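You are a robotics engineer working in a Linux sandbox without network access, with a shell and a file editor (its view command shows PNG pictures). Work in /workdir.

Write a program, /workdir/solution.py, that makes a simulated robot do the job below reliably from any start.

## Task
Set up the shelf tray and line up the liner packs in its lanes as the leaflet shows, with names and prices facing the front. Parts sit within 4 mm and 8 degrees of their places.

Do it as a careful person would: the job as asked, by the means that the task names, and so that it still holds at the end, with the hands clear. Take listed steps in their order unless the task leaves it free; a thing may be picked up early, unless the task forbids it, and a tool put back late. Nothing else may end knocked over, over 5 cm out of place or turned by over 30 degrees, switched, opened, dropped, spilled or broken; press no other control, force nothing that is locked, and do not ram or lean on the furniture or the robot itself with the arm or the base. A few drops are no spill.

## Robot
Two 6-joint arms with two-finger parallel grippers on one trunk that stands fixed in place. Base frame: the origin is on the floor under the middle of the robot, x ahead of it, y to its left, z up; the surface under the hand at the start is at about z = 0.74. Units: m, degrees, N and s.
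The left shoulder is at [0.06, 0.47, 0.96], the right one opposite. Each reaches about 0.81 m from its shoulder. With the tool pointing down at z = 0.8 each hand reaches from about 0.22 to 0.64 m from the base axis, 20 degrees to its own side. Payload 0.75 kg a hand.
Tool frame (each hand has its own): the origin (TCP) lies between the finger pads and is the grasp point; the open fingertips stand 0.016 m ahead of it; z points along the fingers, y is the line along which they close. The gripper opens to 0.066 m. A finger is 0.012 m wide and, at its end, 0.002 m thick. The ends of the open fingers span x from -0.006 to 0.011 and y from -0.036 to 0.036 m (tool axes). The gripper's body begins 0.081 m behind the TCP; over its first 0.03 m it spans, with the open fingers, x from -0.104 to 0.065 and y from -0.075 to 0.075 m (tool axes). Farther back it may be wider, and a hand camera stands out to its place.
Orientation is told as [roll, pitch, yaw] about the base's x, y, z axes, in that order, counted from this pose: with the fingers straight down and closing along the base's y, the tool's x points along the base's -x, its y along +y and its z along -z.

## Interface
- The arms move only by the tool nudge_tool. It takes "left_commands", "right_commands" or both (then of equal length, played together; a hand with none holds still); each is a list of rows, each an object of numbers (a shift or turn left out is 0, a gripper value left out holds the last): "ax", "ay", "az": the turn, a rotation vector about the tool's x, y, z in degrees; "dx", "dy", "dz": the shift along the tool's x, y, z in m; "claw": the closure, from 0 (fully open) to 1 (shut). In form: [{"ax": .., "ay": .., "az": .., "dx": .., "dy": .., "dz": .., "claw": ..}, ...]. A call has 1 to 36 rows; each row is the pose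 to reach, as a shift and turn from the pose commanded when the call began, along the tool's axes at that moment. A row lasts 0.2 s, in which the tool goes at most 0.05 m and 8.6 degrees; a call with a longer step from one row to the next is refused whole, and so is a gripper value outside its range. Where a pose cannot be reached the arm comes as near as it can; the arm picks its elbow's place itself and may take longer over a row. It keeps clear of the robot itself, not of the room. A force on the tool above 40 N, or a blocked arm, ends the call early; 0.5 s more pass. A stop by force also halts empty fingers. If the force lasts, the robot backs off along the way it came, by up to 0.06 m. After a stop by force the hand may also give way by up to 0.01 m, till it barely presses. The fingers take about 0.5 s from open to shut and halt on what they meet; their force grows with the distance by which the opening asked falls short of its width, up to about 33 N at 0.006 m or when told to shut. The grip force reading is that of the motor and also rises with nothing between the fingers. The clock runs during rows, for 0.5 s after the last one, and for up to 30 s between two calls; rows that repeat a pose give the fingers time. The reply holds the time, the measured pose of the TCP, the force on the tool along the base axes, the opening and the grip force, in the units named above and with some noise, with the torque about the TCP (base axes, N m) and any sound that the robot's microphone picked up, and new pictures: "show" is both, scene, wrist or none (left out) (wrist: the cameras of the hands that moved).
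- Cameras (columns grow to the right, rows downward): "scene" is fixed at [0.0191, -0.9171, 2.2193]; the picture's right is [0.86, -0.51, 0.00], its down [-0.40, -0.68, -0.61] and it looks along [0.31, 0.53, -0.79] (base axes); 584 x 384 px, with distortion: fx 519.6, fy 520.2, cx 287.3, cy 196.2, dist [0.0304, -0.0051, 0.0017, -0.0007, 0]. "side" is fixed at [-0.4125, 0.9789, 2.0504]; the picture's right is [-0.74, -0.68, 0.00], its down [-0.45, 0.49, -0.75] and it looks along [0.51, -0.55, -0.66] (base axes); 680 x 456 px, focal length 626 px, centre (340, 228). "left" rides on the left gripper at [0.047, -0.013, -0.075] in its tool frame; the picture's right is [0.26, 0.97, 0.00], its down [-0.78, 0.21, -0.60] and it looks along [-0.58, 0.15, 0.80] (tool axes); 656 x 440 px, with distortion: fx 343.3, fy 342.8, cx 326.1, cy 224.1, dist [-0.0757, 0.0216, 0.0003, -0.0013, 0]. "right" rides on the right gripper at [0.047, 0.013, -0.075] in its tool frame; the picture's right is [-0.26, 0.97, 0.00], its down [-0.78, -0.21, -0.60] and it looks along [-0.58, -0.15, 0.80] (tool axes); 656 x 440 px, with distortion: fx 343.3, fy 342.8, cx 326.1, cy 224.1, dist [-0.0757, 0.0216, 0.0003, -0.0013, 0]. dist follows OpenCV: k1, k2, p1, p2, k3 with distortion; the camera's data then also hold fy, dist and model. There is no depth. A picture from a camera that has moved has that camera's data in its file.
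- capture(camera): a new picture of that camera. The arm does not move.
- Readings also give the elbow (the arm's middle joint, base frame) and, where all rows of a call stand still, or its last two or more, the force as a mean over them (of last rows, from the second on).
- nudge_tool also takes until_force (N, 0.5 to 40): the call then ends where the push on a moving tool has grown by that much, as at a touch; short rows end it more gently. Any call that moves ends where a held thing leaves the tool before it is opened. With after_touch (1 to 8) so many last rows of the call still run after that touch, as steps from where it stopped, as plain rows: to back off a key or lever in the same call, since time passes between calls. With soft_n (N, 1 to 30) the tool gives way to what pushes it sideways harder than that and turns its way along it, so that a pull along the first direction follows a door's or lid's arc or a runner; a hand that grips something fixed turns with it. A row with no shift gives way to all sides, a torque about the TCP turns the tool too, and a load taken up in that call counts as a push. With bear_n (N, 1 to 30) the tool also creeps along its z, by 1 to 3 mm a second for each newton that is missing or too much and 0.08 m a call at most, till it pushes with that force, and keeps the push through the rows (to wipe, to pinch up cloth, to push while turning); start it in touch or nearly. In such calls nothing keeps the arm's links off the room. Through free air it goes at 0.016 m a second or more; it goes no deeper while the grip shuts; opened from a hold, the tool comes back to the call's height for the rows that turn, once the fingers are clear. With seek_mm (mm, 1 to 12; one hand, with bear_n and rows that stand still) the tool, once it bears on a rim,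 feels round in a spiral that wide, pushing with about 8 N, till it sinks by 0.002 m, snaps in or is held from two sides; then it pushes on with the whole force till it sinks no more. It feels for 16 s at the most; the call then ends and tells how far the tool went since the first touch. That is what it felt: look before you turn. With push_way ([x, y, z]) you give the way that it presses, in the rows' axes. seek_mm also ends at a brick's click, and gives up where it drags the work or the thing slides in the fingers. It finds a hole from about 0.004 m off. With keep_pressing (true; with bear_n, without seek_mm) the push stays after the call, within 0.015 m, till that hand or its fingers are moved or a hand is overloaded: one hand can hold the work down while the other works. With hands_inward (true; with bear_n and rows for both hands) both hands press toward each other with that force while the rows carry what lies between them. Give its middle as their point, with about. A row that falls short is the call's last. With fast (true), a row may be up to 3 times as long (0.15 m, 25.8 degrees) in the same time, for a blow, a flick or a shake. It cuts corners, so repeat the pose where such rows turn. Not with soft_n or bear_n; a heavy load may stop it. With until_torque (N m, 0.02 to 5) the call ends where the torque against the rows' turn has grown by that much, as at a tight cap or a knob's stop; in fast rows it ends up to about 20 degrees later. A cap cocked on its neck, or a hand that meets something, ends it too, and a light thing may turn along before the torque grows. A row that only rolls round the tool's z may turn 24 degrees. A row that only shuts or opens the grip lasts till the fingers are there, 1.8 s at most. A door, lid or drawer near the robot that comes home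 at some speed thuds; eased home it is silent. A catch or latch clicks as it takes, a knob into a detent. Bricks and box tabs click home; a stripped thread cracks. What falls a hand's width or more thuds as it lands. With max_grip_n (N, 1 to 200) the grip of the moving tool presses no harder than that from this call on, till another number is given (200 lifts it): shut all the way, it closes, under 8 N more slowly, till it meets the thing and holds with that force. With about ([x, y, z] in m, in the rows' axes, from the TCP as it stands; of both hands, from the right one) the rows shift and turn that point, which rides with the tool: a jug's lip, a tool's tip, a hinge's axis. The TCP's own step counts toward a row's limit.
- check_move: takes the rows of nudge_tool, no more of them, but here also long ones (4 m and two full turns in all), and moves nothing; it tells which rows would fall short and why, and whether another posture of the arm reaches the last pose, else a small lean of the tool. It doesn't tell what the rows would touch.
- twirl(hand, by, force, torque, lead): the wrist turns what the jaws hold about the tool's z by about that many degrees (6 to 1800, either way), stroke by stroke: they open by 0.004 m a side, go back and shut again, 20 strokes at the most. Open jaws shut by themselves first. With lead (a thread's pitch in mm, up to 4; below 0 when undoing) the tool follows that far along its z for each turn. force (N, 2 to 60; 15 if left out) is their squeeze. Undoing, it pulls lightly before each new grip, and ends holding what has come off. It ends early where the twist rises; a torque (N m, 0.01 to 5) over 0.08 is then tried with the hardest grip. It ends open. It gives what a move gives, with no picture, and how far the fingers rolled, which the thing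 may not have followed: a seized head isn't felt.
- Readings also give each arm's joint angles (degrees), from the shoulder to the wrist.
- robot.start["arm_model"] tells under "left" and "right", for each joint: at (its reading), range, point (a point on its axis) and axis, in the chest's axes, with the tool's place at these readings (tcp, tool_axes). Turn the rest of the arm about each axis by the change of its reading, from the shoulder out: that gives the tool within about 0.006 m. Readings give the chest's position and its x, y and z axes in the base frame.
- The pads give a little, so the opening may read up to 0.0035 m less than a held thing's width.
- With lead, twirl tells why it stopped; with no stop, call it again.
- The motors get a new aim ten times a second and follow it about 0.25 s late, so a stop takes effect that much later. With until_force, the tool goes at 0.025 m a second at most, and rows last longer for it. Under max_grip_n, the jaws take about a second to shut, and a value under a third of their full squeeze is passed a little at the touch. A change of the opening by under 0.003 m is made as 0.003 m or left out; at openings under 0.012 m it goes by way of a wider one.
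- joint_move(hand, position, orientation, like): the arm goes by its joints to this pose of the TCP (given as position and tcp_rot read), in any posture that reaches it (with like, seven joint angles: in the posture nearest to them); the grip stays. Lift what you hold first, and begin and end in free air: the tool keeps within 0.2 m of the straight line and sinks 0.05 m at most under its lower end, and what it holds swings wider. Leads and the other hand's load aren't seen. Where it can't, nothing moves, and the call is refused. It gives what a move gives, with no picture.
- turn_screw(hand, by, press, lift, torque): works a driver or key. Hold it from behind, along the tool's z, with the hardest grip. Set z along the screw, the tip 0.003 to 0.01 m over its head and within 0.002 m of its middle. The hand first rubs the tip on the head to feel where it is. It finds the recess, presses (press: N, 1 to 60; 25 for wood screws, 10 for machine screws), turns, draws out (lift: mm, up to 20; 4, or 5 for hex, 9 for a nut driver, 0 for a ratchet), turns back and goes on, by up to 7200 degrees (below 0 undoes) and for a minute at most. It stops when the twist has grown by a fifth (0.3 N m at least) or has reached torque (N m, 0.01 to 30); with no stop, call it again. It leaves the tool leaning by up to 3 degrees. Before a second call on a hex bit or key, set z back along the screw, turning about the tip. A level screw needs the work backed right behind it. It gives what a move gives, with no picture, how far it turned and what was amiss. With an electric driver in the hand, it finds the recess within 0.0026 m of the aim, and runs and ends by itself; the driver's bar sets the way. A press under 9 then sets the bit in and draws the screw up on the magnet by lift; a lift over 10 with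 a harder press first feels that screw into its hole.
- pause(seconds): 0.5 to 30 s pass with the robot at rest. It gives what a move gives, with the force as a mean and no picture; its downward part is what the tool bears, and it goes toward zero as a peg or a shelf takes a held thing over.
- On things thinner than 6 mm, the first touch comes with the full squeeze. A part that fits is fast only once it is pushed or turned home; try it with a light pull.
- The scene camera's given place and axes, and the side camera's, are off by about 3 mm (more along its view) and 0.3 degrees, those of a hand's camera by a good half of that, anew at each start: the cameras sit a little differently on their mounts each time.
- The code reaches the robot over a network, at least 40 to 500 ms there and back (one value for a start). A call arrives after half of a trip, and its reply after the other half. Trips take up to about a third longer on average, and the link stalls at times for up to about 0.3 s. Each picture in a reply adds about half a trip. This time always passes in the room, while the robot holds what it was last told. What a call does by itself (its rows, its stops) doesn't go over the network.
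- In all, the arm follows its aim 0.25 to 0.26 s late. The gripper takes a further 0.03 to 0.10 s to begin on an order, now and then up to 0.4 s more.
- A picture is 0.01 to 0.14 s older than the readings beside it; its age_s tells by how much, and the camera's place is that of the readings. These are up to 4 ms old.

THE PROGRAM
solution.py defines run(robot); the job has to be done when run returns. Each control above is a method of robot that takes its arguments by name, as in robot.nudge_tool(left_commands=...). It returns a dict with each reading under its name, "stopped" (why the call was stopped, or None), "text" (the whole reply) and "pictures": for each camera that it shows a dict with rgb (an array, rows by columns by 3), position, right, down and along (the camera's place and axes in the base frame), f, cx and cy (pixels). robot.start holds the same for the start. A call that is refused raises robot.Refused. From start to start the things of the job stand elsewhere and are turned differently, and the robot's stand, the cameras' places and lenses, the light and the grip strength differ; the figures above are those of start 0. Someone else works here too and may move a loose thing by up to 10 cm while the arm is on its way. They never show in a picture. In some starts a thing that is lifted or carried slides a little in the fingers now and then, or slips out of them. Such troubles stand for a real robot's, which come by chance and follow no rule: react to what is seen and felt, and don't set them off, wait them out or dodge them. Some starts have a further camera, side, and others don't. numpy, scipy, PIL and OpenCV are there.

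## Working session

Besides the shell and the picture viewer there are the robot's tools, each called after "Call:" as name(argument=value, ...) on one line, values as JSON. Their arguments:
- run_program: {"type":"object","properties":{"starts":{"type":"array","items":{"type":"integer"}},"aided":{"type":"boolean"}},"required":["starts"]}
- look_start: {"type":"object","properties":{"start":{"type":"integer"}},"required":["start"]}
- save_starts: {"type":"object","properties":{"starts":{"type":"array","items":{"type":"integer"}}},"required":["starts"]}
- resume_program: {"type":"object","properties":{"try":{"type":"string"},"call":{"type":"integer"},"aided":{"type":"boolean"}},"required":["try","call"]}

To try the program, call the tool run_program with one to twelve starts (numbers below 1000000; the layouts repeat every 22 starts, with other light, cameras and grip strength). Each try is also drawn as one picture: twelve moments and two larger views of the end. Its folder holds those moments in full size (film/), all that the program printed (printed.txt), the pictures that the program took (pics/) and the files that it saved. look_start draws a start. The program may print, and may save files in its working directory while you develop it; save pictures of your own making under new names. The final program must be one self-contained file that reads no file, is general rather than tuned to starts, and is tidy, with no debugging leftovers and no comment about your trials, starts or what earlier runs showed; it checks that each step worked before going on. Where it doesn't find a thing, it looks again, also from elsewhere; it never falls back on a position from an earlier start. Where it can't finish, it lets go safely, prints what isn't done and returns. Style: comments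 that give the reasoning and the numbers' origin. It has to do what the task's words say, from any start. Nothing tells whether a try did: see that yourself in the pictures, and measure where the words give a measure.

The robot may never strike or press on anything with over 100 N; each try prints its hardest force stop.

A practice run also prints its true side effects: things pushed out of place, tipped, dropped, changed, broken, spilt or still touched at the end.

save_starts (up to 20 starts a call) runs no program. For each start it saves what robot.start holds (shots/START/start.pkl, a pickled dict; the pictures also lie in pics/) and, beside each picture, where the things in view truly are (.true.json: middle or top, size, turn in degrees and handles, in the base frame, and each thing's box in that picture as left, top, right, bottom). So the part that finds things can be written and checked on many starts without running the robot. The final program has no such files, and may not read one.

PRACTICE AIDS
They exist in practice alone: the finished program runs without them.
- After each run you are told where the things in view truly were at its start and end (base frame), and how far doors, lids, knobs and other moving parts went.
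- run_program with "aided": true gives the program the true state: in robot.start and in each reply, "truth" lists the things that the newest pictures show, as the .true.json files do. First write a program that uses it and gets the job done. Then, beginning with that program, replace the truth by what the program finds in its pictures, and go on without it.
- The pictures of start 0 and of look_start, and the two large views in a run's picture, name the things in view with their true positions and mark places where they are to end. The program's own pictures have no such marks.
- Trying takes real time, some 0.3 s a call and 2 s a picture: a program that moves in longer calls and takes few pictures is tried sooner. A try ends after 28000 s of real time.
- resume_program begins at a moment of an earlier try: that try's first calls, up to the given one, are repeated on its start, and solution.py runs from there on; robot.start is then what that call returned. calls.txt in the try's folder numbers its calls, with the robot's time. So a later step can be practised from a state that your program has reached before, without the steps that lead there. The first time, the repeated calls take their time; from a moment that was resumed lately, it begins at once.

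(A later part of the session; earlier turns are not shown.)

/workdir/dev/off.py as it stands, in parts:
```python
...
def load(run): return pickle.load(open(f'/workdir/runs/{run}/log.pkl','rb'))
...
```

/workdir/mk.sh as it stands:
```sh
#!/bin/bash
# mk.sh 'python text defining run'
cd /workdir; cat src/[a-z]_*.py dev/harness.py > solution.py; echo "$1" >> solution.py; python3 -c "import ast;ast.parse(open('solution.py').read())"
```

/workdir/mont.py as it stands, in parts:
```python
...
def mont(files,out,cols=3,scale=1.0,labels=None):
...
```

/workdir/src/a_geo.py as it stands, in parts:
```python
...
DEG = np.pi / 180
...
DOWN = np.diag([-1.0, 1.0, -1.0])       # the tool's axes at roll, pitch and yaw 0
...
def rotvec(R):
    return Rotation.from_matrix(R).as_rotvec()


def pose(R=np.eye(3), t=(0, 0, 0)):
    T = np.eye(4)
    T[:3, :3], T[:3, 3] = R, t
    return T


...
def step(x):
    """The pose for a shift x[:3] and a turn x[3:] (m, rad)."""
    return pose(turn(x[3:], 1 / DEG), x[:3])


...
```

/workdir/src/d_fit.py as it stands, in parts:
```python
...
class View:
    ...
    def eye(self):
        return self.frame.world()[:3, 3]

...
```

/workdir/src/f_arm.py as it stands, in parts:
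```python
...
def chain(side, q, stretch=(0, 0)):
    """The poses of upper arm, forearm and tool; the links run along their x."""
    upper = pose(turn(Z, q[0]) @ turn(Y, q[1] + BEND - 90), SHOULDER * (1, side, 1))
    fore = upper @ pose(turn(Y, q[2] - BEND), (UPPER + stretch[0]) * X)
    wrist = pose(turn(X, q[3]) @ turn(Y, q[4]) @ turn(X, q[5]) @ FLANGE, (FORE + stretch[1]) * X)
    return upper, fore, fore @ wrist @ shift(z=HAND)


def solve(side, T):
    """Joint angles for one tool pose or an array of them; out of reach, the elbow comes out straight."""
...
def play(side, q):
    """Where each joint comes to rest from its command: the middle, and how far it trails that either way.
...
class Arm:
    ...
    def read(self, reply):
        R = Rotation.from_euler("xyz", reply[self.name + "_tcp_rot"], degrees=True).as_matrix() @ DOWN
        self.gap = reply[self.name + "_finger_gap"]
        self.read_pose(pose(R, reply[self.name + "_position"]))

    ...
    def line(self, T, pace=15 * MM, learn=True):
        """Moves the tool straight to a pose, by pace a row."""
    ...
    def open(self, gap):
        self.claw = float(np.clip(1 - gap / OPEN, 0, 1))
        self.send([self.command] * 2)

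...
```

```bash
cd /workdir && cat >> dev/off.py <<'E'
def commands(log):
    """(k, side, command rows in joints, q before, q after, reply)"""
    at={};q={}
    def rd(r,h,s): return solve(s,pose(Rotation.from_euler("xyz", r[h + "_tcp_rot"], degrees=True).as_matrix() @ DOWN,r[h+'_position']))
    for k,(n,kw,r) in enumerate(log):
        for h,s in (('left',1),('right',-1)):
            if h+'_position' not in r: continue
            new=rd(r,h,s)
            if n=='joint_move' and kw['hand']==h:
                at[h]=pose(Rotation.from_euler("xyz", kw['orientation'], degrees=True).as_matrix() @ DOWN,kw['position'])
            if n=='nudge_tool' and h+'_commands' in kw:
                Ts=[at[h]@step(np.array([row.get(c,0) for c in ("dx", "dy", "dz", "ax", "ay", "az")])*(1,1,1,DEG,DEG,DEG)) for row in kw[h+'_commands']]
                yield k,s,np.array([solve(s,at[h])]+[solve(s,T) for T in Ts]),q[h],new,r
                at[h]=Ts[-1] if not r['stopped'] else chain(s,new)[2]
            q[h]=new
E
cat > dev/t27.py <<'E'
exec(open('/workdir/dev/off.py').read())
log=load('009_start0')
for k,s,C,q0,q1,r in commands(log):
    if k>=111 and s==1:
        m,t=play(s,q1)
        print(k,len(C),'q',q1.round(0),'dc',C[-1]-C[0],'dq',q1-q0,'lag',(q1-C[-1]-m)/t,r['left_force'])
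E
python3 dev/t27.py
```

```text
111 3 q [ 11.  37.  62. -26.  68. -86.] dc [0. 0. 0. 0. 0. 0.] dq [ 0.  0.  0. -0. -0.  0.] lag [-0.6 -0.7  0.2  0.4 -1.2 -0.2] [-6.3, -1.4, 1.4]
112 37 q [-22.  45.  53. -10.  76.  38.] dc [-33.9   8.9  -9.9  16.7   7.9 123.8] dq [-33.6   8.6  -9.5  16.3   8.  123.7] lag [ 1.3 -0.9  1.1 -1.2 -0.9 -0.8] [-21.3, 9.0, -1.3]
113 26 q [-48.  52.  46.   2.  82. 131.] dc [-25.3   6.5  -7.1  12.4   6.1  92.9] dq [-25.3   6.3  -6.9  12.5   5.9  92.7] lag [ 1.1 -1.2  1.6 -0.  -1.2 -1.9] [-6.6, 7.6, 2.8]
116 8 q [-48.  57.  50.   2.  75. 131.] dc [-0.1  4.4  5.5 -0.  -8.8  0.1] dq [-0.1  4.8  4.2 -0.  -7.6  0.4] lag [ 0.7 -0.8 -1.5 -0.1  2.7  0.4] [-6.2, 7.1, 4.6]
117 4 q [-48.  56.  51.   2.  74. 131.] dc [ 0.3 -2.8  0.1  0.  -0.3 -0.3] dq [ 0.  -0.4  0.5  0.  -0.6 -0.3] lag [-0.8  1.  -0.5  0.   1.7  0.4] [-0.5, 0.6, -7.7]
118 4 q [-48.  56.  50.   2.  74. 131.] dc [ 0.   0.  -1.2  0.  -0.2  0. ] dq [ 0.  -0.2 -0.9  0.1 -0.3  0. ] lag [-0.6  0.8  0.2  0.6  1.4  0.6] [-5.3, 5.0, -7.1]
119 4 q [-48.  56.  50.   2.  73. 131.] dc [ 0.   2.5  1.  -0.  -0.   0. ] dq [ 0.   0.1  0.5 -0.  -0.3 -0. ] lag [-0.5 -1.  -0.8  0.6  0.3  0.5] [5.9, -7.6, 5.1]
120 4 q [-48.  56.  51.   2.  74. 131.] dc [-0.3  0.1  0.  -0.   0.7  0. ] dq [-0.1  0.2  0.5  0.   0.4 -0. ] lag [ 0.5 -0.9  0.3  0.6 -0.6  0.5] [-11.8, 13.3, 2.3]
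121 6 q [-48.  58.  51.   2.  71. 131.] dc [ 0.2  1.8 -0.3 -0.1 -2.9  0. ] dq [ 0.   1.8  0.1 -0.1 -2.4  0.1] lag [-0.9 -0.9  1.1  0.6  1.   0.8] [-16.4, 18.6, 4.5]
122 5 q [-48.  58.  51.   2.  71. 131.] dc [0. 0. 0. 0. 0. 0.] dq [-0.1 -0.  -0.  -0.  -0.3  0.1] lag [-1.8 -1.   1.1  0.3 -0.2  1.2] [-13.5, 13.7, 4.3]
123 6 q [-48.  57.  53.   3.  70. 131.] dc [-2.  -6.5  8.6 -0.  -3.9 -1.8] dq [-0.1 -0.9  1.8  0.3 -0.9  0.2] lag [  9.7   3.2 -14.7   2.1  10.5  12.2] [-23.1, 25.9, -0.7]
124 3 q [-48.  57.  53.   3.  70. 131.] dc [ 0.  -1.6 -0.5  0.   0.1 -0. ] dq [0. 0. 0. 0. 0. 0.] lag [-0.  0. -0.  0.  0.  0.] [2.2, -2.3, -7.6]
125 3 q [-48.  57.  52.   2.  70. 131.] dc [0. 0. 0. 0. 0. 0.] dq [ 0.   0.1 -0.6 -0.1 -0.2 -0.2] lag [ 0.3  0.1 -1.4 -0.6 -0.6 -1.2] [-5.5, 5.4, -7.1]
126 9 q [-48.  49.  47.   2.  80. 131.] dc [-0.  -7.4 -5.7  0.  10.9  0. ] dq [-0.  -7.6 -5.1  0.  10.5  0. ] lag [ 0.2 -0.1  0.1 -0.4 -2.2 -1.1] [-4.4, 6.0, -8.1]
130 3 q [-48.  49.  47.   3.  81. 131.] dc [0. 0. 0. 0. 0. 0.] dq [-0.  -0.1  0.1  0.1 -0.1 -0. ] lag [ 0.1 -0.4 -0.4  0.2 -1.8 -1.7] [8.3, -9.3, -3.2]
132 5 q [-48.  50.  49.   2.  81. 132.] dc [ 0.5  2.7  2.2 -0.4  1.   0.8] dq [ 0.4  1.1  2.3 -0.3  0.6  0.5] lag [-0.2 -1.2  0.3  0.8 -1.2 -1.2] [5.2, -7.4, 5.5]
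135 8 q [-48.  55.  52.   2.  73. 132.] dc [-0.2  4.6  3.9  0.  -9.4  0.1] dq [-0.   5.   2.6  0.  -8.2  0.1] lag [ 1.1 -0.7 -2.6  0.9  3.2 -1.2] [3.6, -3.1, 5.2]
136 4 q [-48.  55.  52.   2.  73. 132.] dc [-0.1 -2.5  0.3  0.  -0.3  0.1] dq [-0.2 -0.1  0.3  0.  -0.4  0.2] lag [ 0.4  1.2 -2.5  1.   2.7 -0.8] [21.5, -22.4, -5.3]
137 4 q [-48.  55.  53.   2.  72. 132.] dc [ 0.2 -0.3  0.3 -0.  -0.1  0. ] dq [ 0.  -0.4  0.6 -0.1 -0.4  0. ] lag [-0.8  1.1 -1.8  0.7  1.7 -0.6] [22.2, -24.5, -4.1]
138 4 q [-48.  55.  53.   2.  73. 132.] dc [ 0.  -0.   0.1 -0.   1.1  0. ] dq [-0.  -0.2  0.5  0.   0.5 -0. ] lag [-1.   0.9 -0.8  0.9 -0.4 -0.6] [8.7, -9.9, -6.4]
139 4 q [-48.  55.  53.   2.  73. 132.] dc [ 0.   2.6 -0.9  0.  -0.9  0. ] dq [ 0.1  0.4 -0.7 -0.  -0.2  0.1] lag [-0.8 -0.7 -0.3  0.6  2.2 -0.1] [-14.3, 14.8, 3.1]
140 6 q [-48.  57.  54.   2.  70. 132.] dc [ 0.   1.7  1.  -0.  -2.3 -0.2] dq [ 0.   1.5  0.9  0.1 -2.8 -0.4] lag [-0.6 -0.9 -0.6  0.9  0.4 -1. ] [-0.9, -0.6, 4.9]
141 5 q [-48.  57.  54.   2.  70. 132.] dc [0. 0. 0. 0. 0. 0.] dq [-0.1  0.  -0.  -0.2 -0.1  0.5] lag [-1.1 -0.9 -0.7 -0.4 -0.1  1.7] [-8.2, 7.6, 4.7]
142 6 q [-49.  53.  60.   3.  66. 131.] dc [-2.  -5.8  7.   0.1 -3.3 -1.8] dq [-0.9 -3.4  6.9  0.9 -4.  -1. ] lag [ 6.1  1.  -1.   4.7 -2.6  6.2] [22.3, -17.9, -9.9]
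143 8 q [-51.  50.  66.   3.  64. 128.] dc [-2.6 -3.   6.2 -0.8 -2.2 -3. ] dq [-2.2 -3.1  6.1 -0.4 -2.  -3.3] lag [ 8.9  1.  -1.2  6.8 -1.7  4.6] [26.5, -20.0, -9.2]
144 7 q [-53.  48.  71.   2.  62. 125.] dc [-2.5 -2.6  5.4 -0.4 -2.7 -2.1] dq [-2.4 -2.5  4.9 -0.2 -2.1 -3.1] lag [ 9.3  1.1 -2.2  7.9  0.5 -0.6] [24.0, -18.3, -9.2]
145 7 q [-55.  45.  76.   2.  59. 123.] dc [-2.3 -2.4  5.  -0.3 -2.8 -1.5] dq [-2.2 -2.4  4.7 -0.2 -2.4 -1.9] lag [ 9.6  1.1 -2.9  8.3  2.  -2.9] [23.8, -17.3, -8.5]
146 7 q [-58.  43.  81.   2.  57. 121.] dc [-2.3 -2.1  4.5 -0.1 -2.5 -1.9] dq [-2.3 -2.3  4.5 -0.1 -2.6 -1.7] lag [ 9.2  1.  -2.7  8.2  1.7 -1.8] [19.9, -16.1, -7.1]
147 4 q [-58.  43.  81.   2.  56. 121.] dc [-0.2 -0.1  0.4 -0.  -0.2 -0.3] dq [-0.  -0.4  0.7  0.  -0.9 -0. ] lag [10.4  0.8 -1.9  8.2 -1.  -0.3] [22.2, -17.2, -6.8]
148 4 q [-58.  43.  81.   2.  56. 121.] dc [-0.3  2.3 -0.4  0.   1.  -0.3] dq [-0.1 -0.1  0.1  0.   0.2  0. ] lag [11.5 -1.1 -0.9  8.3 -3.8  1.7] [12.0, 0.7, 2.7]
149 3 q [-58.  43.  81.   2.  56. 121.] dc [ 1.8 -1.3 -0.4  1.4 -1.1  0.3] dq [ 0.  0.  0.  0. -0. -0.] lag [-0.  0.  0.  0. -0. -0.] [2.4, -3.4, -2.0]
150 3 q [-58.  43.  81.   2.  56. 121.] dc [0. 0. 0. 0. 0. 0.] dq [ 0.  -0.   0.  -0.   0.1  0. ] lag [ 0.1 -0.   0.1 -0.2  0.5  0.2] [-5.9, 10.0, -0.1]
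151 9 q [-58.  35.  79.   2.  67. 121.] dc [ 0.  -9.3 -3.1  0.  11.6  0. ] dq [-0.  -8.1 -2.8  0.2 11.4  0.2] lag [ 0.1  1.   0.7  1.1 -0.2  1.2] [-1.8, 4.1, -8.5]
```

```bash
cd /workdir && cat >> dev/off.py <<'E'
def jac(s,q):
    T=chain(s,q)[2];J=[]
    for e in np.eye(6):
        U=chain(s,q+1e-4*e)[2];J.append(np.r_[U[:3,3]-T[:3,3],rotvec(U[:3,:3]@T[:3,:3].T)]/(1e-4*DEG))
    return np.array(J).T
E
cat > dev/t28.py <<'E'
exec(open('/workdir/dev/off.py').read())
import matplotlib; matplotlib.use('Agg'); import matplotlib.pyplot as plt
log=load('009_start0');D=[]
for k,s,C,q0,q1,r in commands(log):
    if r['stopped']: continue
    h='left' if s>0 else 'right'
    tau=jac(s,q1).T@np.r_[r[h+'_force'],r[h+'_torque']]
    m,t=play(s,q1)
    D.append(np.r_[k,s,q1-C[-1]-m,tau,q1-q0,q1,t])
D=np.array(D);f,ax=plt.subplots(3,4,figsize=(16,11));ax=ax.ravel()
for j in range(6):
    ax[j].scatter(D[:,2+j],D[:,8+j],c=D[:,1],cmap='bwr');ax[j].set_title(f'tau vs lag q{j+1}')
    fr=(D[:,0]<141)&(abs(D[:,14+j])>0.2)
    ax[6+j].scatter(D[fr,20+j],D[fr,2+j],c=np.sign(D[fr,14+j])*(1+(D[fr,1]>0)),cmap='coolwarm');ax[6+j].set_title(f'lag vs q{j+1}')
plt.tight_layout();plt.savefig('v/a.png',dpi=75)
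E
python3 dev/t28.py
```

```text
Traceback (most recent call last):
  File "/workdir/dev/t28.py", line 2, in <module>
    import matplotlib; matplotlib.use('Agg'); import matplotlib.pyplot as plt
    ^^^^^^^^^^^^^^^^^
ModuleNotFoundError: No module named 'matplotlib'
```

View /workdir/v/a.png

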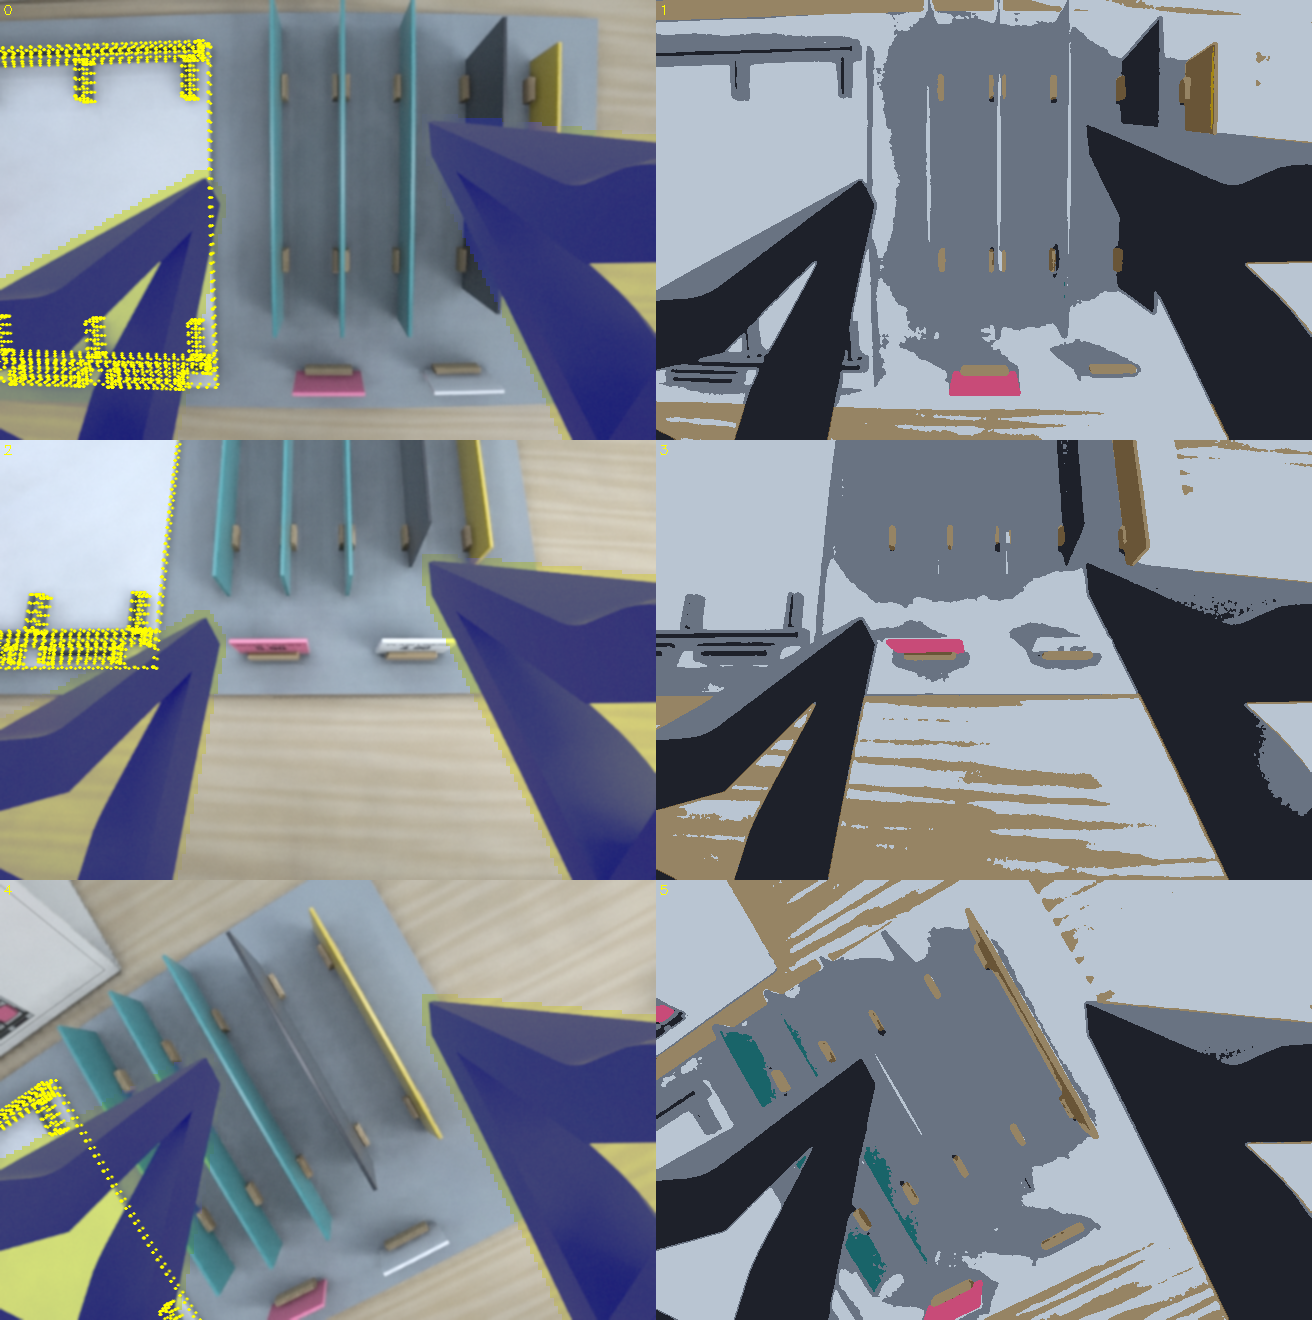

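```bash
cd /workdir && cat >> dev/off.py <<'E'
def plot(x,y,c=None,title='',W=400,H=300):
    im=np.full((H,W,3),255,'uint8');x=np.asarray(x,float);y=np.asarray(y,float)
    if not len(x): return im
    lo=np.array([x.min(),y.min()]);hi=np.array([x.max(),y.max()])+1e-9
    P=lambda a,b:(int(30+(a-lo[0])/(hi[0]-lo[0])*(W-40)),int(H-20-(b-lo[1])/(hi[1]-lo[1])*(H-45)))
    cv2.line(im,P(lo[0],0),P(hi[0],0),(200,200,200));cv2.line(im,P(0,lo[1]),P(0,hi[1]),(200,200,200))
    pal=[(255,0,0),(0,0,255),(0,160,0),(0,160,255),(200,0,200),(0,0,0)]
    for i in range(len(x)): cv2.circle(im,P(x[i],y[i]),2,pal[int(c[i])%6 if c is not None else 0],-1)
    cv2.putText(im,f'x {lo[0]:.2f}..{hi[0]:.2f}  y {lo[1]:.2f}..{hi[1]:.2f}',(30,H-4),0,.45,(0,0,0));cv2.putText(im,title,(60,14),0,.5,(0,0,0))
    return im
E
cat > dev/t28.py <<'E'
exec(open('/workdir/dev/off.py').read())
log=load('009_start0');D=[]
for k,s,C,q0,q1,r in commands(log):
    if r['stopped']: continue
    h='left' if s>0 else 'right'
    tau=jac(s,q1).T@np.r_[r[h+'_force'],r[h+'_torque']]
    m,t=play(s,q1)
    D.append(np.r_[k,s,q1-C[-1]-m,tau,q1-q0,q1,t])
D=np.array(D);A=[];B=[]
for j in range(6):
    A.append(plot(D[:,2+j],D[:,8+j],D[:,1]>0,f'tau vs lag q{j+1}'))
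    fr=(D[:,0]<141)&(abs(D[:,14+j])>0.2)
    B.append(plot(D[fr,20+j],D[fr,2+j],(D[fr,14+j]>0)+2*(D[fr,1]>0),f'lag vs q{j+1}'))
mont(A+B,'v/a.png',3,1,labels=['']*12)
E
python3 dev/t28.py
```

```text
(no output)
```

View /workdir/v/a.png

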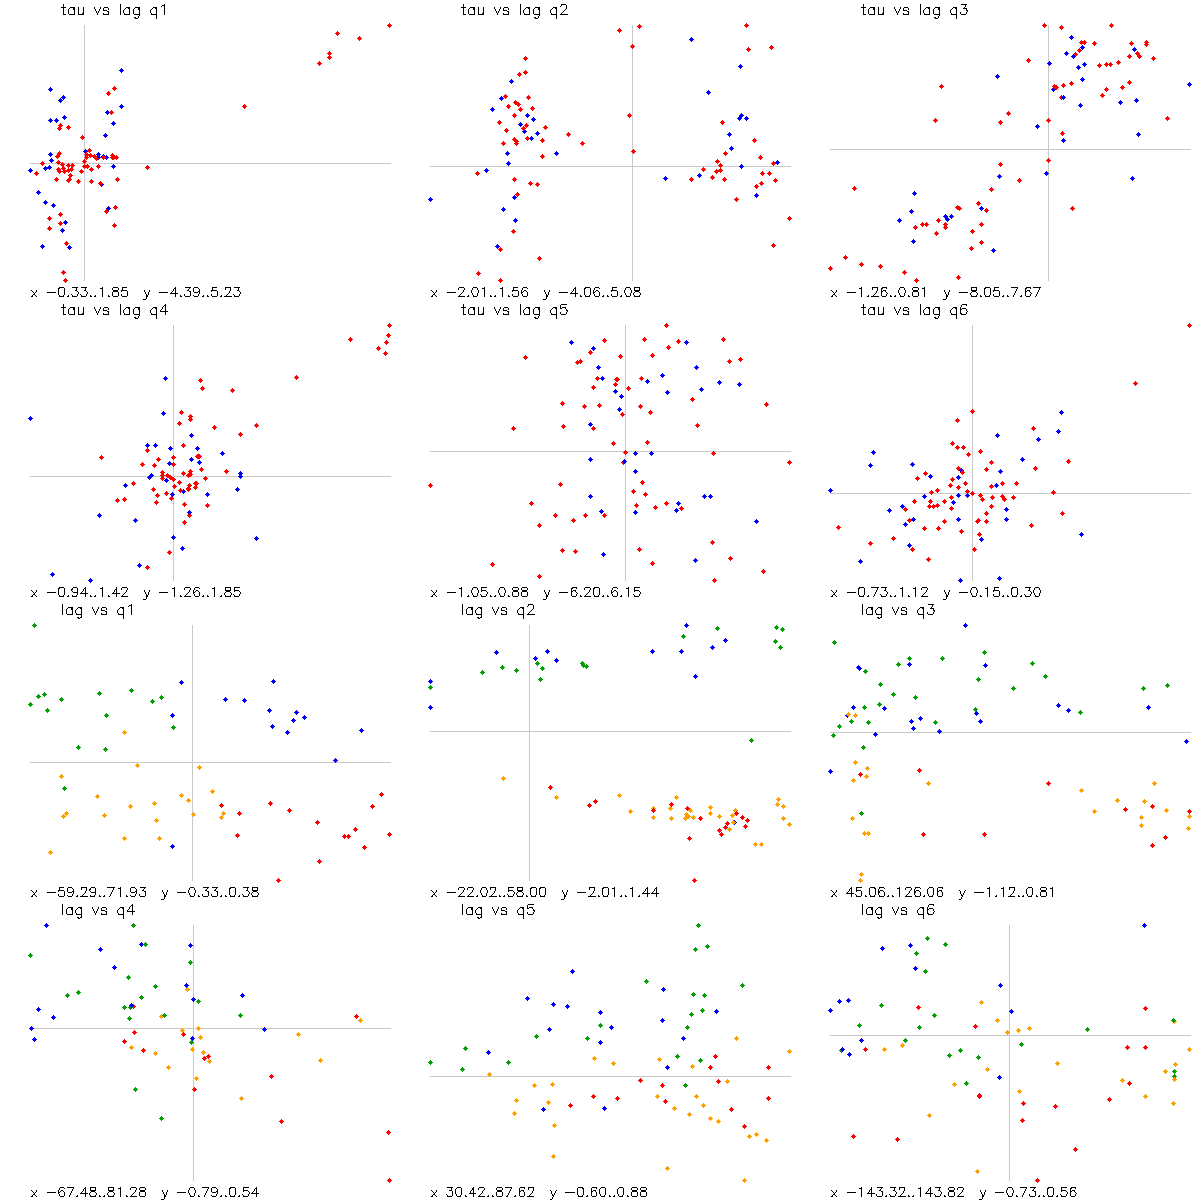

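```bash
cd /workdir && ./mk.sh 'def main(r):
    a=Arm(r,"left"); b=Arm(r,"right"); b.jump(solve(-1,pose(DOWN,(0.3,-0.5,1.03))))
    q=np.array([-40,38,50,2,80,100.]); a.jump(q)
    for j,d in ((2,.07),(4,.07),(0,.03),(1,.04),(2,-.07)):
        e=np.eye(6)[j]
        a.send([a.command+e*np.sign(d)*3]*3)
        for k in range(16): a.send([a.command+e*d])
def run(robot): dev_run(robot,main)'
cat > dev/t29.py <<'E'
exec(open('/workdir/dev/off.py').read())
np.set_printoptions(precision=2)
log=load(sys.argv[1])
for k,s,C,q0,q1,r in commands(log):
    h='left' if s>0 else 'right'
    print(k,'dc',C[-1]-C[0],'dq',q1-q0,'q-c',q1-C[-1],r[h+'_force'],r[h+'_torque'])
E
```

```text
(no output)
```

Call:
run_program(starts=[0], aided=true)

```text
start 0: the program ran to its end; ended at 99 s after 87 calls; force stops 0; side effects: none; picture: runs/010_start0/film.png
truly, at the start (base frame, m): lane divider middle [0.588, -0.11, 0.769], turned -90.0 degrees; lane divider middle [0.588, -0.16, 0.769], turned -90.0 degrees; lane divider middle [0.588, -0.21, 0.769], turned -90.0 degrees; tall back plate middle [0.588, -0.263, 0.783], turned 0.0 degrees; low front fence middle [0.588, -0.32, 0.767], turned 0.0 degrees; plain liner pack middle [0.641, 0.423, 0.778], turned -109.0 degrees; plain liner pack middle [0.658, 0.215, 0.778], turned -86.0 degrees; plain liner pack middle [0.553, 0.32, 0.778], turned -90.0 degrees; plain liner pack middle [0.434, 0.328, 0.778], turned 33.0 degrees; price ticket middle [0.418, -0.26, 0.766], turned -90.0 degrees; rose liner pack middle [0.658, 0.32, 0.778], turned -96.0 degrees; rose liner pack middle [0.553, 0.425, 0.778], turned -92.0 degrees; rose liner pack middle [0.553, 0.215, 0.778], turned -91.0 degrees; rose liner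 pack middle [0.448, 0.215, 0.778], turned -96.0 degrees; price ticket middle [0.418, -0.15, 0.766], turned -90.0 degrees; shelf tray middle [0.55, 0.05, 0.757], turned -90.0 degrees
truly, at the end (base frame, m): lane divider middle [0.588, -0.11, 0.769], turned -90.0 degrees; lane divider middle [0.588, -0.16, 0.769], turned -90.0 degrees; lane divider middle [0.588, -0.21, 0.769], turned -90.0 degrees; tall back plate middle [0.588, -0.263, 0.783], turned 0.0 degrees; low front fence middle [0.588, -0.32, 0.767], turned 0.0 degrees; plain liner pack middle [0.641, 0.423, 0.778], turned -109.0 degrees; plain liner pack middle [0.658, 0.215, 0.778], turned -86.0 degrees; plain liner pack middle [0.553, 0.32, 0.778], turned -90.0 degrees; plain liner pack middle [0.434, 0.328, 0.778], turned 33.0 degrees; price ticket middle [0.418, -0.26, 0.766], turned -90.0 degrees; rose liner pack middle [0.658, 0.32, 0.778], turned -96.0 degrees; rose liner pack middle [0.553, 0.425, 0.778], turned -92.0 degrees; rose liner pack middle [0.553, 0.215, 0.778], turned -91.0 degrees; rose liner pack middle [0.448, 0.215, 0.778], turned -96.0 degrees; price ticket middle [0.418, -0.15, 0.766], turned -90.0 degrees; shelf tray middle [0.55, 0.05, 0.757], turned -90.0 degrees
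calls 87 time 98.7 cpu 0
```

```bash
cd /workdir && python3 dev/t29.py 010_start0 | sed 's/ 0\.  */ 0 /g; s/-0\.  */0 /g; s/  */ /g'
```

```text
3 dc [0 0 3. 0 0 -0.] dq [ 0.14 0.05 2.31 -0.19 -0.5 0.01] q-c [ 0.01 0.4 0.24 -0.11 -0.18 -0.25] [6.5, -6.6, 6.4] [0.15, 0.06, 0.06]
4 dc [ 0 0 0.07 0 0 0. ] dq [-0.02 0.03 0.02 0.12 0.03 -0.03] q-c [-0.01 0.42 0.19 0.01 -0.14 -0.28] [4.4, -3.2, 4.3] [-0.01, 0.08, 0.03]
5 dc [ 0 0. 0.07 0 0 0. ] dq [-0.01 -0.02 0.19 0.01 -0.07 0.08] q-c [-0.02 0.4 0.31 0.01 -0.21 -0.2 ] [6.9, -5.9, 6.6] [0.11, 0.22, 0.03]
6 dc [0. 0 0.07 0 0. 0 ] dq [ 0.04 0.07 0.18 -0.07 -0.04 0.03] q-c [ 0.02 0.47 0.42 -0.06 -0.25 -0.17] [7.7, -7.1, 6.9] [0.19, 0.36, 0.02]
7 dc [ 0 0 0.07 0 0. 0 ] dq [-0.02 0.02 0.11 0.02 -0.03 -0.03] q-c [ 0 0.49 0.46 -0.04 -0.28 -0.19] [7.8, -6.0, 6.5] [0.21, 0.37, 0.02]
8 dc [0 0 0.07 0 0. 0 ] dq [0 -0.04 0.23 0.05 0.1 -0.02] q-c [ 0 0.45 0.62 0.02 -0.18 -0.21] [-9.6, 7.5, -1.5] [-0.19, -0.08, 0.0]
9 dc [0 0 0.07 0 0 0 ] dq [ 0 0.12 -0.2 0.02 0.18 0 ] q-c [ 0 0.57 0.36 0.03 0 -0.21] [-7.1, 6.1, -0.2] [-0.12, -0.08, -0.02]
10 dc [ 0 0 0.07 0 0 0. ] dq [ 0.01 -0.02 0.07 0 -0.05 0.01] q-c [ 0.01 0.55 0.35 0.03 -0.05 -0.2 ] [3.4, -2.8, 4.9] [0.15, 0.24, 0.0]
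11 dc [0 0 0.07 0 0 0 ] dq [-0.01 -0.04 0.13 0 -0.09 -0.02] q-c [0 0.51 0.41 0.03 -0.13 -0.22] [3.0, -2.2, 3.9] [0.11, 0.24, 0.04]
12 dc [ 0 0 0.07 0 0 0 ] dq [ 0 0. 0.05 0 -0.05 0 ] q-c [0 0.52 0.39 0.04 -0.19 -0.22] [6.7, -6.0, 6.1] [0.2, 0.41, -0.01]
13 dc [ 0 0. 0.07 0 0 0. ] dq [ 0.03 0.08 -0.17 0 0.08 0.03] q-c [ 0.02 0.6 0.15 0.03 -0.11 -0.19] [8.1, -6.3, 6.6] [0.21, 0.36, 0.06]
14 dc [0 0 0.07 0 0. 0 ] dq [-0.03 -0.06 0.62 0.04 -0.36 -0.06] q-c [-0.01 0.54 0.7 0.07 -0.47 -0.25] [10.4, -9.1, 6.9] [0.23, 0.38, 0.01]
15 dc [ 0 0. 0.07 0 0 0. ] dq [ 0.04 0.2 -0.3 0 0.7 0.03] q-c [ 0.03 0.75 0.33 0.07 0.23 -0.22] [-21.0, 18.8, -5.8] [-0.31, -0.27, -0.01]
16 dc [0 0 0.07 0 0. 0 ] dq [-0.04 0 -0.02 0.1 0 -0.05] q-c [-0.02 0.75 0.25 0.18 0.23 -0.27] [-8.9, 6.9, -0.4] [-0.05, 0.06, -0.01]
17 dc [ 0 0. 0.07 0 0 0 ] dq [ 0 0. 0.02 0 -0.02 0 ] q-c [-0.02 0.75 0.19 0.18 0.21 -0.27] [-7.5, 5.9, -0.2] [-0.06, 0.08, 0.01]
18 dc [ 0 0. 0.07 0 0 0. ] dq [-0.01 0.02 -0.01 0 0 -0.01] q-c [-0.02 0.77 0.11 0.18 0.21 -0.28] [-4.4, 3.0, 1.0] [0.15, 0.3, 0.0]
19 dc [ 0 0. 0.07 0 0 0. ] dq [ 0 0. 0.02 0 -0.02 0 ] q-c [-0.02 0.77 0.06 0.18 0.19 -0.28] [-4.1, 3.4, 2.8] [0.16, 0.25, 0.0]
20 dc [ 0 0. 0 0 3. 0.] dq [ 0.02 0 0.08 0.05 2.65 0.07] q-c [-0.01 0.77 0.13 0.23 -0.16 -0.21] [-1.2, 1.3, 1.0] [-0.35, -0.28, -0.01]
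21 dc [0. 0 0. 0 0.07 0 ] dq [ 0 -0.04 0.1 0 -0.07 0 ] q-c [-0.01 0.73 0.24 0.23 -0.3 -0.21] [0.2, 1.0, 1.7] [-0.3, -0.25, -0.05]
22 dc [0 0 0 0 0.07 0 ] dq [-0.02 0.06 -0.05 0.02 0.09 -0.02] q-c [-0.03 0.79 0.19 0.25 -0.28 -0.24] [-0.7, 1.9, 0.6] [-0.3, -0.26, -0.01]
23 dc [ 0 0. 0 0 0.07 0 ] dq [-0.01 0.02 0 0. -0.02 -0.01] q-c [-0.03 0.81 0.19 0.25 -0.37 -0.25] [3.2, -1.8, 2.3] [-0.22, -0.11, 0.02]
24 dc [ 0 0. 0 0. 0.07 0 ] dq [-0.01 0.04 -0.02 0.02 0.08 -0.02] q-c [-0.05 0.85 0.17 0.27 -0.36 -0.26] [3.1, -1.5, 2.9] [-0.18, -0.12, -0.01]
25 dc [ 0 0 0 0 0.07 0 ] dq [-0.01 -0.02 0.07 0 -0.05 -0.01] q-c [-0.05 0.83 0.24 0.27 -0.49 -0.27] [1.6, -1.8, 2.7] [-0.2, -0.09, -0.03]
26 dc [ 0 0. 0 0. 0.07 0 ] dq [0 -0.08 0.16 -0.25 0.27 0.01] q-c [-0.06 0.75 0.4 0.02 -0.29 -0.26] [-9.6, 6.9, -1.4] [-0.22, -0.4, 0.0]
27 dc [ 0 0 0 0 0.07 0 ] dq [-0.01 0.09 -0.15 0.02 0.16 -0.01] q-c [-0.06 0.85 0.25 0.04 -0.2 -0.27] [-2.8, 2.5, 0.6] [-0.06, -0.22, -0.02]
28 dc [ 0 0 0 0. 0.07 0 ] dq [ 0.01 -0.01 0.06 0 -0.05 0.01] q-c [-0.05 0.83 0.31 0.04 -0.32 -0.26] [-1.4, 0.2, 0.9] [-0.03, -0.13, 0.01]
29 dc [0 0 0. 0 0.07 0 ] dq [ 0.04 -0.02 0.05 -0.1 -0.02 0.04] q-c [-0.02 0.81 0.36 -0.06 -0.41 -0.22] [-0.5, 0.9, 1.1] [0.03, -0.12, -0.02]
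30 dc [0 0 0 0 0.07 0 ] dq [-0.02 0.09 -0.11 0.09 0.52 -0.03] q-c [-0.03 0.9 0.25 0.03 0.04 -0.25] [-12.0, 10.1, -3.0] [-0.35, -0.29, -0.01]
31 dc [ 0 0 0 0. 0.07 0 ] dq [ 0 -0.08 0.14 0 -0.06 0 ] q-c [-0.03 0.82 0.39 0.03 -0.09 -0.25] [-11.3, 9.4, -2.8] [-0.23, -0.17, -0.01]
32 dc [0 0 0. 0 0.07 0 ] dq [ 0.01 0.02 -0.05 0 0.03 0.01] q-c [-0.03 0.84 0.33 0.03 -0.12 -0.24] [-10.3, 7.9, -2.6] [-0.26, -0.16, -0.01]
33 dc [ 0 0. 0 0 0.07 0 ] dq [ 0 0. 0.02 0 -0.02 0 ] q-c [-0.03 0.84 0.35 0.03 -0.21 -0.24] [-9.5, 7.6, -1.3] [-0.21, -0.13, 0.02]
34 dc [0. 0 0. 0 0.07 0 ] dq [ 0.01 0.02 -0.04 0 0.02 0.01] q-c [-0.02 0.86 0.31 0.03 -0.26 -0.23] [-9.0, 7.9, -1.8] [-0.19, -0.19, 0.0]
35 dc [0 0 0 0. 0.07 0 ] dq [-0.01 0.1 -0.15 0.02 0.16 -0.01] q-c [-0.02 0.96 0.16 0.04 -0.18 -0.24] [3.8, -3.4, 2.8] [-0.03, 0.08, 0.01]
36 dc [0 0 0 0 0.07 0 ] dq [ 0 -0.04 0.1 0 -0.07 0 ] q-c [-0.02 0.92 0.26 0.04 -0.31 -0.24] [2.4, -3.1, 1.7] [-0.06, 0.08, 0.01]
37 dc [ 3. 0 0 0 0 0.] dq [ 2.73 -0.02 0.01 0.2 -0.02 0.02] q-c [-0.29 0.9 0.27 0.24 -0.33 -0.22] [-7.0, 5.2, -0.4] [-0.18, -0.19, -0.01]
38 dc [ 0.03 0 0. 0 0. 0 ] dq [ 0.08 0.04 0.01 0.02 0.05 -0.02] q-c [-0.24 0.93 0.28 0.26 -0.28 -0.24] [-10.1, 6.9, -2.7] [-0.2, -0.19, -0.01]
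39 dc [ 0.03 0 0 0 0 0. ] dq [ 0.02 0.01 -0.01 0 0 0.02] q-c [-0.26 0.94 0.27 0.26 -0.28 -0.23] [-9.0, 6.1, -1.8] [-0.22, -0.17, 0.03]
40 dc [ 0.03 0 0. 0 0 0 ] dq [ 0.08 0.05 -0.1 0 0.05 0.08] q-c [-0.21 0.99 0.17 0.25 -0.22 -0.14] [6.1, -5.2, 4.3] [0.07, 0.13, 0.03]
41 dc [ 0.03 0 0. 0 0 0. ] dq [ 0.01 -0.01 0.08 0 -0.07 0.01] q-c [-0.23 0.97 0.25 0.25 -0.29 -0.14] [1.8, -2.4, 1.7] [-0.1, -0.06, 0.04]
42 dc [ 0.03 0 0 0. 0 0 ] dq [ 0.04 -0.02 0.05 -0.1 -0.02 0.04] q-c [-0.22 0.95 0.3 0.15 -0.31 -0.09] [1.9, -2.0, 1.3] [-0.14, -0.11, 0.03]
43 dc [ 0.03 0 0 0 0 0. ] dq [ 0.01 0.07 -0.05 0.02 0.08 0.01] q-c [-0.24 1.02 0.25 0.17 -0.23 -0.09] [0.9, -2.7, 1.1] [-0.11, -0.04, 0.03]
44 dc [0.03 0 0. 0 0. 0 ] dq [ 0.1 -0.08 0.13 0 -0.05 0.09] q-c [-0.17 0.94 0.39 0.16 -0.28 0.01] [8.8, -7.2, 4.7] [0.1, 0.17, 0.06]
45 dc [ 0.03 0 0 0 0 0 ] dq [0 0.06 -0.07 0.02 0.11 -0.01] q-c [-0.21 0.99 0.32 0.18 -0.17 0 ] [7.6, -6.8, 4.4] [0.09, 0.18, 0.04]
46 dc [ 0.03 0 0 0. 0 0 ] dq [ 0.12 0.05 -0.03 -0.01 -0.02 0.12] q-c [-0.12 1.04 0.29 0.18 -0.2 0.12] [-3.8, 2.7, -0.5] [-0.1, -0.1, 0.04]
47 dc [0.03 0 0. 0 0. 0 ] dq [ 0.16 -0.03 0.06 -0.16 0.2 -0.04] q-c [0.01 1.02 0.35 0.02 0.01 0.09] [-18.4, 12.9, -6.6] [-0.18, -0.4, -0.06]
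48 dc [ 0.03 0 0 0. 0 0 ] dq [ 0.01 0.02 -0.06 0 0.03 0.01] q-c [-0.02 1.04 0.29 0.02 0.04 0.09] [-16.6, 13.1, -5.5] [-0.2, -0.37, -0.06]
49 dc [ 0.03 0 0 0 0 0. ] dq [ 0.01 0.04 -0.12 0 0.08 -0.09] q-c [-0.03 1.08 0.17 0.02 0.12 0.01] [-7.1, 5.4, -2.4] [-0.08, -0.21, -0.05]
50 dc [ 0.03 0 0 0. 0 0 ] dq [ 0.08 -0.02 0.03 0 0. -0.02] q-c [ 0.02 1.06 0.2 0.02 0.12 -0.01] [-5.3, 3.8, -1.1] [-0.05, -0.24, -0.01]
51 dc [ 0.03 0 0 0 0 0. ] dq [ 0.01 0.01 -0.01 0 0 0.02] q-c [0.01 1.06 0.19 0.02 0.12 0.01] [-5.2, 4.0, -1.1] [-0.03, -0.22, -0.03]
52 dc [ 0.03 0 0 0 0 0. ] dq [ 0.01 -0.02 0.03 0 -0.01 0.01] q-c [-0.02 1.04 0.22 0.02 0.11 0.01] [-4.2, 3.3, -0.6] [-0.05, -0.18, -0.03]
53 dc [ 0.03 0 0 0. 0 0. ] dq [ 0.01 0.02 -0.04 0 0.02 0.01] q-c [-0.04 1.07 0.18 0.02 0.13 0.02] [-4.9, 2.9, -2.2] [-0.02, -0.24, 0.0]
54 dc [0 3. 0 0 0 -0.] dq [ 0.09 2.18 0.03 -0.04 -0.17 0.01] q-c [ 0.05 0.25 0.21 -0.02 -0.04 0.03] [5.6, -4.8, 6.6] [0.22, 0.37, -0.04]
55 dc [0 0.04 0 0 0 0 ] dq [ 0.01 0.03 0.13 0.02 -0.05 0 ] q-c [ 0.05 0.23 0.33 0 -0.1 0.03] [1.6, -2.0, 5.5] [0.07, 0.27, 0.03]
56 dc [ 0 0.04 0 0 0 0 ] dq [-0.03 0.06 -0.03 0 -0.03 -0.03] q-c [ 0.03 0.25 0.3 0 -0.12 0 ] [6.9, -4.4, 7.1] [0.18, 0.33, 0.02]
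57 dc [0 0.04 0 0. 0 0 ] dq [0 -0.05 0.18 0 -0.13 -0.01] q-c [ 0.02 0.16 0.48 0 -0.26 -0.01] [4.5, -3.2, 5.4] [0.21, 0.37, 0.02]
58 dc [ 0 0.04 0 0 0 0. ] dq [-0.01 0.11 -0.08 0.02 0.07 -0.01] q-c [ 0.02 0.24 0.4 0.02 -0.19 -0.02] [-3.2, 2.2, 3.8] [-0.1, 0.02, -0.02]
59 dc [ 0 0.04 0 0. 0 0 ] dq [ 0 -0.03 0.11 0 -0.08 0 ] q-c [ 0.02 0.17 0.51 0.02 -0.27 -0.02] [0.2, -1.0, 6.1] [0.0, 0.18, -0.01]
60 dc [ 0 0.04 0 0 0 0. ] dq [-0.01 0.25 -0.04 0.05 0.09 0.08] q-c [ 0.01 0.37 0.47 0.07 -0.18 0.06] [-9.9, 7.1, 1.0] [-0.1, -0.01, -0.01]
61 dc [ 0 0.04 0 0. 0 0 ] dq [ 0.01 0.02 -0.03 0 0. 0.01] q-c [ 0.02 0.36 0.44 0.07 -0.18 0.07] [-3.4, 2.6, 4.2] [0.12, 0.29, 0.01]
62 dc [ 0 0.04 0 0 0 0 ] dq [ 0.01 0.37 -0.16 -0.03 0.2 0 ] q-c [0.03 0.69 0.28 0.04 0.02 0.07] [-19.2, 13.7, -3.6] [-0.33, -0.28, -0.04]
63 dc [ 0 0.04 0 0 0. 0 ] dq [ 0.01 0.02 -0.05 0 0.03 0.01] q-c [0.03 0.67 0.23 0.04 0.05 0.08] [-18.4, 13.3, -3.2] [-0.31, -0.26, 0.0]
64 dc [ 0 0.04 0 0 0. 0 ] dq [ 0 0. 0.01 0 -0.02 0 ] q-c [0.03 0.63 0.24 0.04 0.04 0.08] [-5.1, 3.9, 1.8] [-0.07, 0.06, 0.02]
65 dc [0 0.04 0 0 0 0 ] dq [ 0 0. 0.01 0 -0.02 0 ] q-c [0.03 0.59 0.25 0.04 0.02 0.08] [-5.1, 3.1, 1.7] [-0.06, 0.03, -0.01]
66 dc [ 0 0.04 0 0 0 0 ] dq [ 0 0.01 0.03 0 -0.03 0 ] q-c [ 0.03 0.56 0.28 0.04 -0.01 0.08] [-4.1, 2.0, 2.2] [-0.03, 0.1, -0.01]
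67 dc [ 0 0.04 0 0 0 0. ] dq [ 0.01 -0.01 0.06 0 -0.05 0.01] q-c [ 0.04 0.51 0.34 0.04 -0.06 0.09] [1.7, -0.9, 5.1] [0.18, 0.39, 0.03]
68 dc [0 0.04 0 0. 0 0 ] dq [ 0.02 0 0.07 0 -0.08 0.02] q-c [ 0.07 0.47 0.41 0.04 -0.14 0.11] [0.3, -1.1, 4.2] [0.2, 0.42, 0.04]
69 dc [ 0 0.04 0 0 0. 0 ] dq [ 0 0.07 -0.07 0 0 0 ] q-c [ 0.07 0.5 0.34 0.04 -0.14 0.11] [4.3, -3.3, 5.5] [0.17, 0.4, 0.02]
70 dc [ 0 0.04 0 0. 0 0 ] dq [-0.01 0 0.05 0 -0.05 -0.02] q-c [ 0.05 0.46 0.39 0.04 -0.19 0.09] [2.0, -1.3, 4.1] [0.22, 0.4, 0.03]
71 dc [0 0 -3. 0 0 0.] dq [ 0.02 0.43 -3.29 -0.03 0.44 -0.08] q-c [0.07 0.89 0.1 0.01 0.25 0.02] [-24.7, 18.4, -5.5] [-0.23, -0.4, -0.01]
72 dc [ 0 0. -0.07 0 0 0. ] dq [ 0.01 -0.02 0 0 0.02 0.01] q-c [0.08 0.87 0.17 0.01 0.27 0.03] [-24.4, 16.9, -5.3] [-0.21, -0.34, 0.02]
73 dc [ 0 0 -0.07 0 0 0 ] dq [-0.02 0.15 -0.44 -0.02 0.19 0 ] q-c [ 0.06 1.02 -0.19 -0.01 0.46 0.02] [-25.4, 17.7, -6.2] [-0.2, -0.37, 0.0]
74 dc [ 0 0. -0.07 0 0 0. ] dq [ 0.01 0.11 -0.18 0.16 -0.15 0 ] q-c [ 0.07 1.12 -0.31 0.15 0.31 0.02] [5.2, -4.5, 4.2] [0.21, 0.38, -0.01]
75 dc [ 0 0 -0.07 0 0 0 ] dq [ 0 0.01 0.05 0 -0.05 0 ] q-c [ 0.07 1.13 -0.19 0.15 0.25 0.02] [5.8, -4.2, 3.3] [0.2, 0.34, -0.01]
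76 dc [ 0 0. -0.07 0 0. 0 ] dq [ 0 -0.04 0.11 0 -0.07 0 ] q-c [ 0.07 1.09 -0.01 0.15 0.18 0.02] [1.2, -0.4, 2.3] [0.03, 0.17, -0.03]
77 dc [ 0 0 -0.07 0 0. 0 ] dq [ 0.01 0.03 -0.03 0 0 0.01] q-c [0.08 1.12 0.03 0.15 0.19 0.02] [-9.4, 7.8, -1.5] [-0.18, -0.05, -0.03]
78 dc [ 0 0. -0.07 0 0 0. ] dq [ 0 0 -0.03 0 0.04 0 ] q-c [0.08 1.11 0.07 0.15 0.22 0.03] [-19.1, 15.4, -4.9] [-0.34, -0.31, -0.02]
79 dc [0 0 -0.07 0 0 0. ] dq [0 0.04 -0.11 0 0.07 0 ] q-c [0.08 1.15 0.03 0.15 0.29 0.03] [-18.2, 13.4, -4.3] [-0.27, -0.25, -0.01]
80 dc [0 0 -0.07 0 0 0 ] dq [ 0.07 -0.01 -0.01 -0.22 -0.05 0.08] q-c [ 0.14 1.14 0.09 -0.07 0.24 0.11] [0.4, -0.4, 1.7] [0.33, 0.32, 0.01]
81 dc [ 0 0 -0.07 0 0 0 ] dq [ 0.01 0.03 -0.03 0 0 0.01] q-c [ 0.15 1.17 0.13 -0.07 0.24 0.12] [-7.1, 4.1, -1.9] [0.12, 0.02, 0.01]
82 dc [ 0 0. -0.07 0 0 0. ] dq [-0.04 -0.01 -0.14 0.06 -0.06 -0.04] q-c [ 0.11 1.16 0.06 0 0.18 0.08] [-22.9, 16.0, -5.6] [-0.15, -0.38, 0.02]
83 dc [ 0 0. -0.07 0 0. 0 ] dq [ 0.01 0.05 -0.13 0 0.08 -0.09] q-c [ 0.12 1.2 0 0. 0.27 -0.01] [-20.3, 13.7, -5.7] [-0.17, -0.35, 0.0]
84 dc [0 0 -0.07 0 0 0 ] dq [0 0.02 -0.06 0.1 0.03 0 ] q-c [ 0.12 1.22 0.01 0.1 0.3 -0.02] [-9.4, 7.0, -2.7] [-0.08, 0.01, -0.03]
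85 dc [0 0 -0.07 0 0 0 ] dq [ 0.04 0.05 -0.14 -0.01 0.08 0.15] q-c [ 0.16 1.27 -0.06 0.09 0.37 0.13] [-12.3, 9.9, -3.4] [-0.15, -0.09, -0.03]
86 dc [0 0 -0.07 0 0. 0 ] dq [-0.01 -0.04 -0.44 -0.03 0.29 -0.09] q-c [ 0.15 1.24 -0.43 0.06 0.66 0.04] [-21.8, 17.0, -6.1] [-0.28, -0.32, -0.01]
87 dc [0 0 -0.07 0 0 0 ] dq [ 0 -0.06 0.1 -0.02 -0.13 0 ] q-c [ 0.15 1.17 -0.26 0.05 0.53 0.04] [-15.1, 11.6, -2.4] [-0.2, -0.21, -0.03]
```

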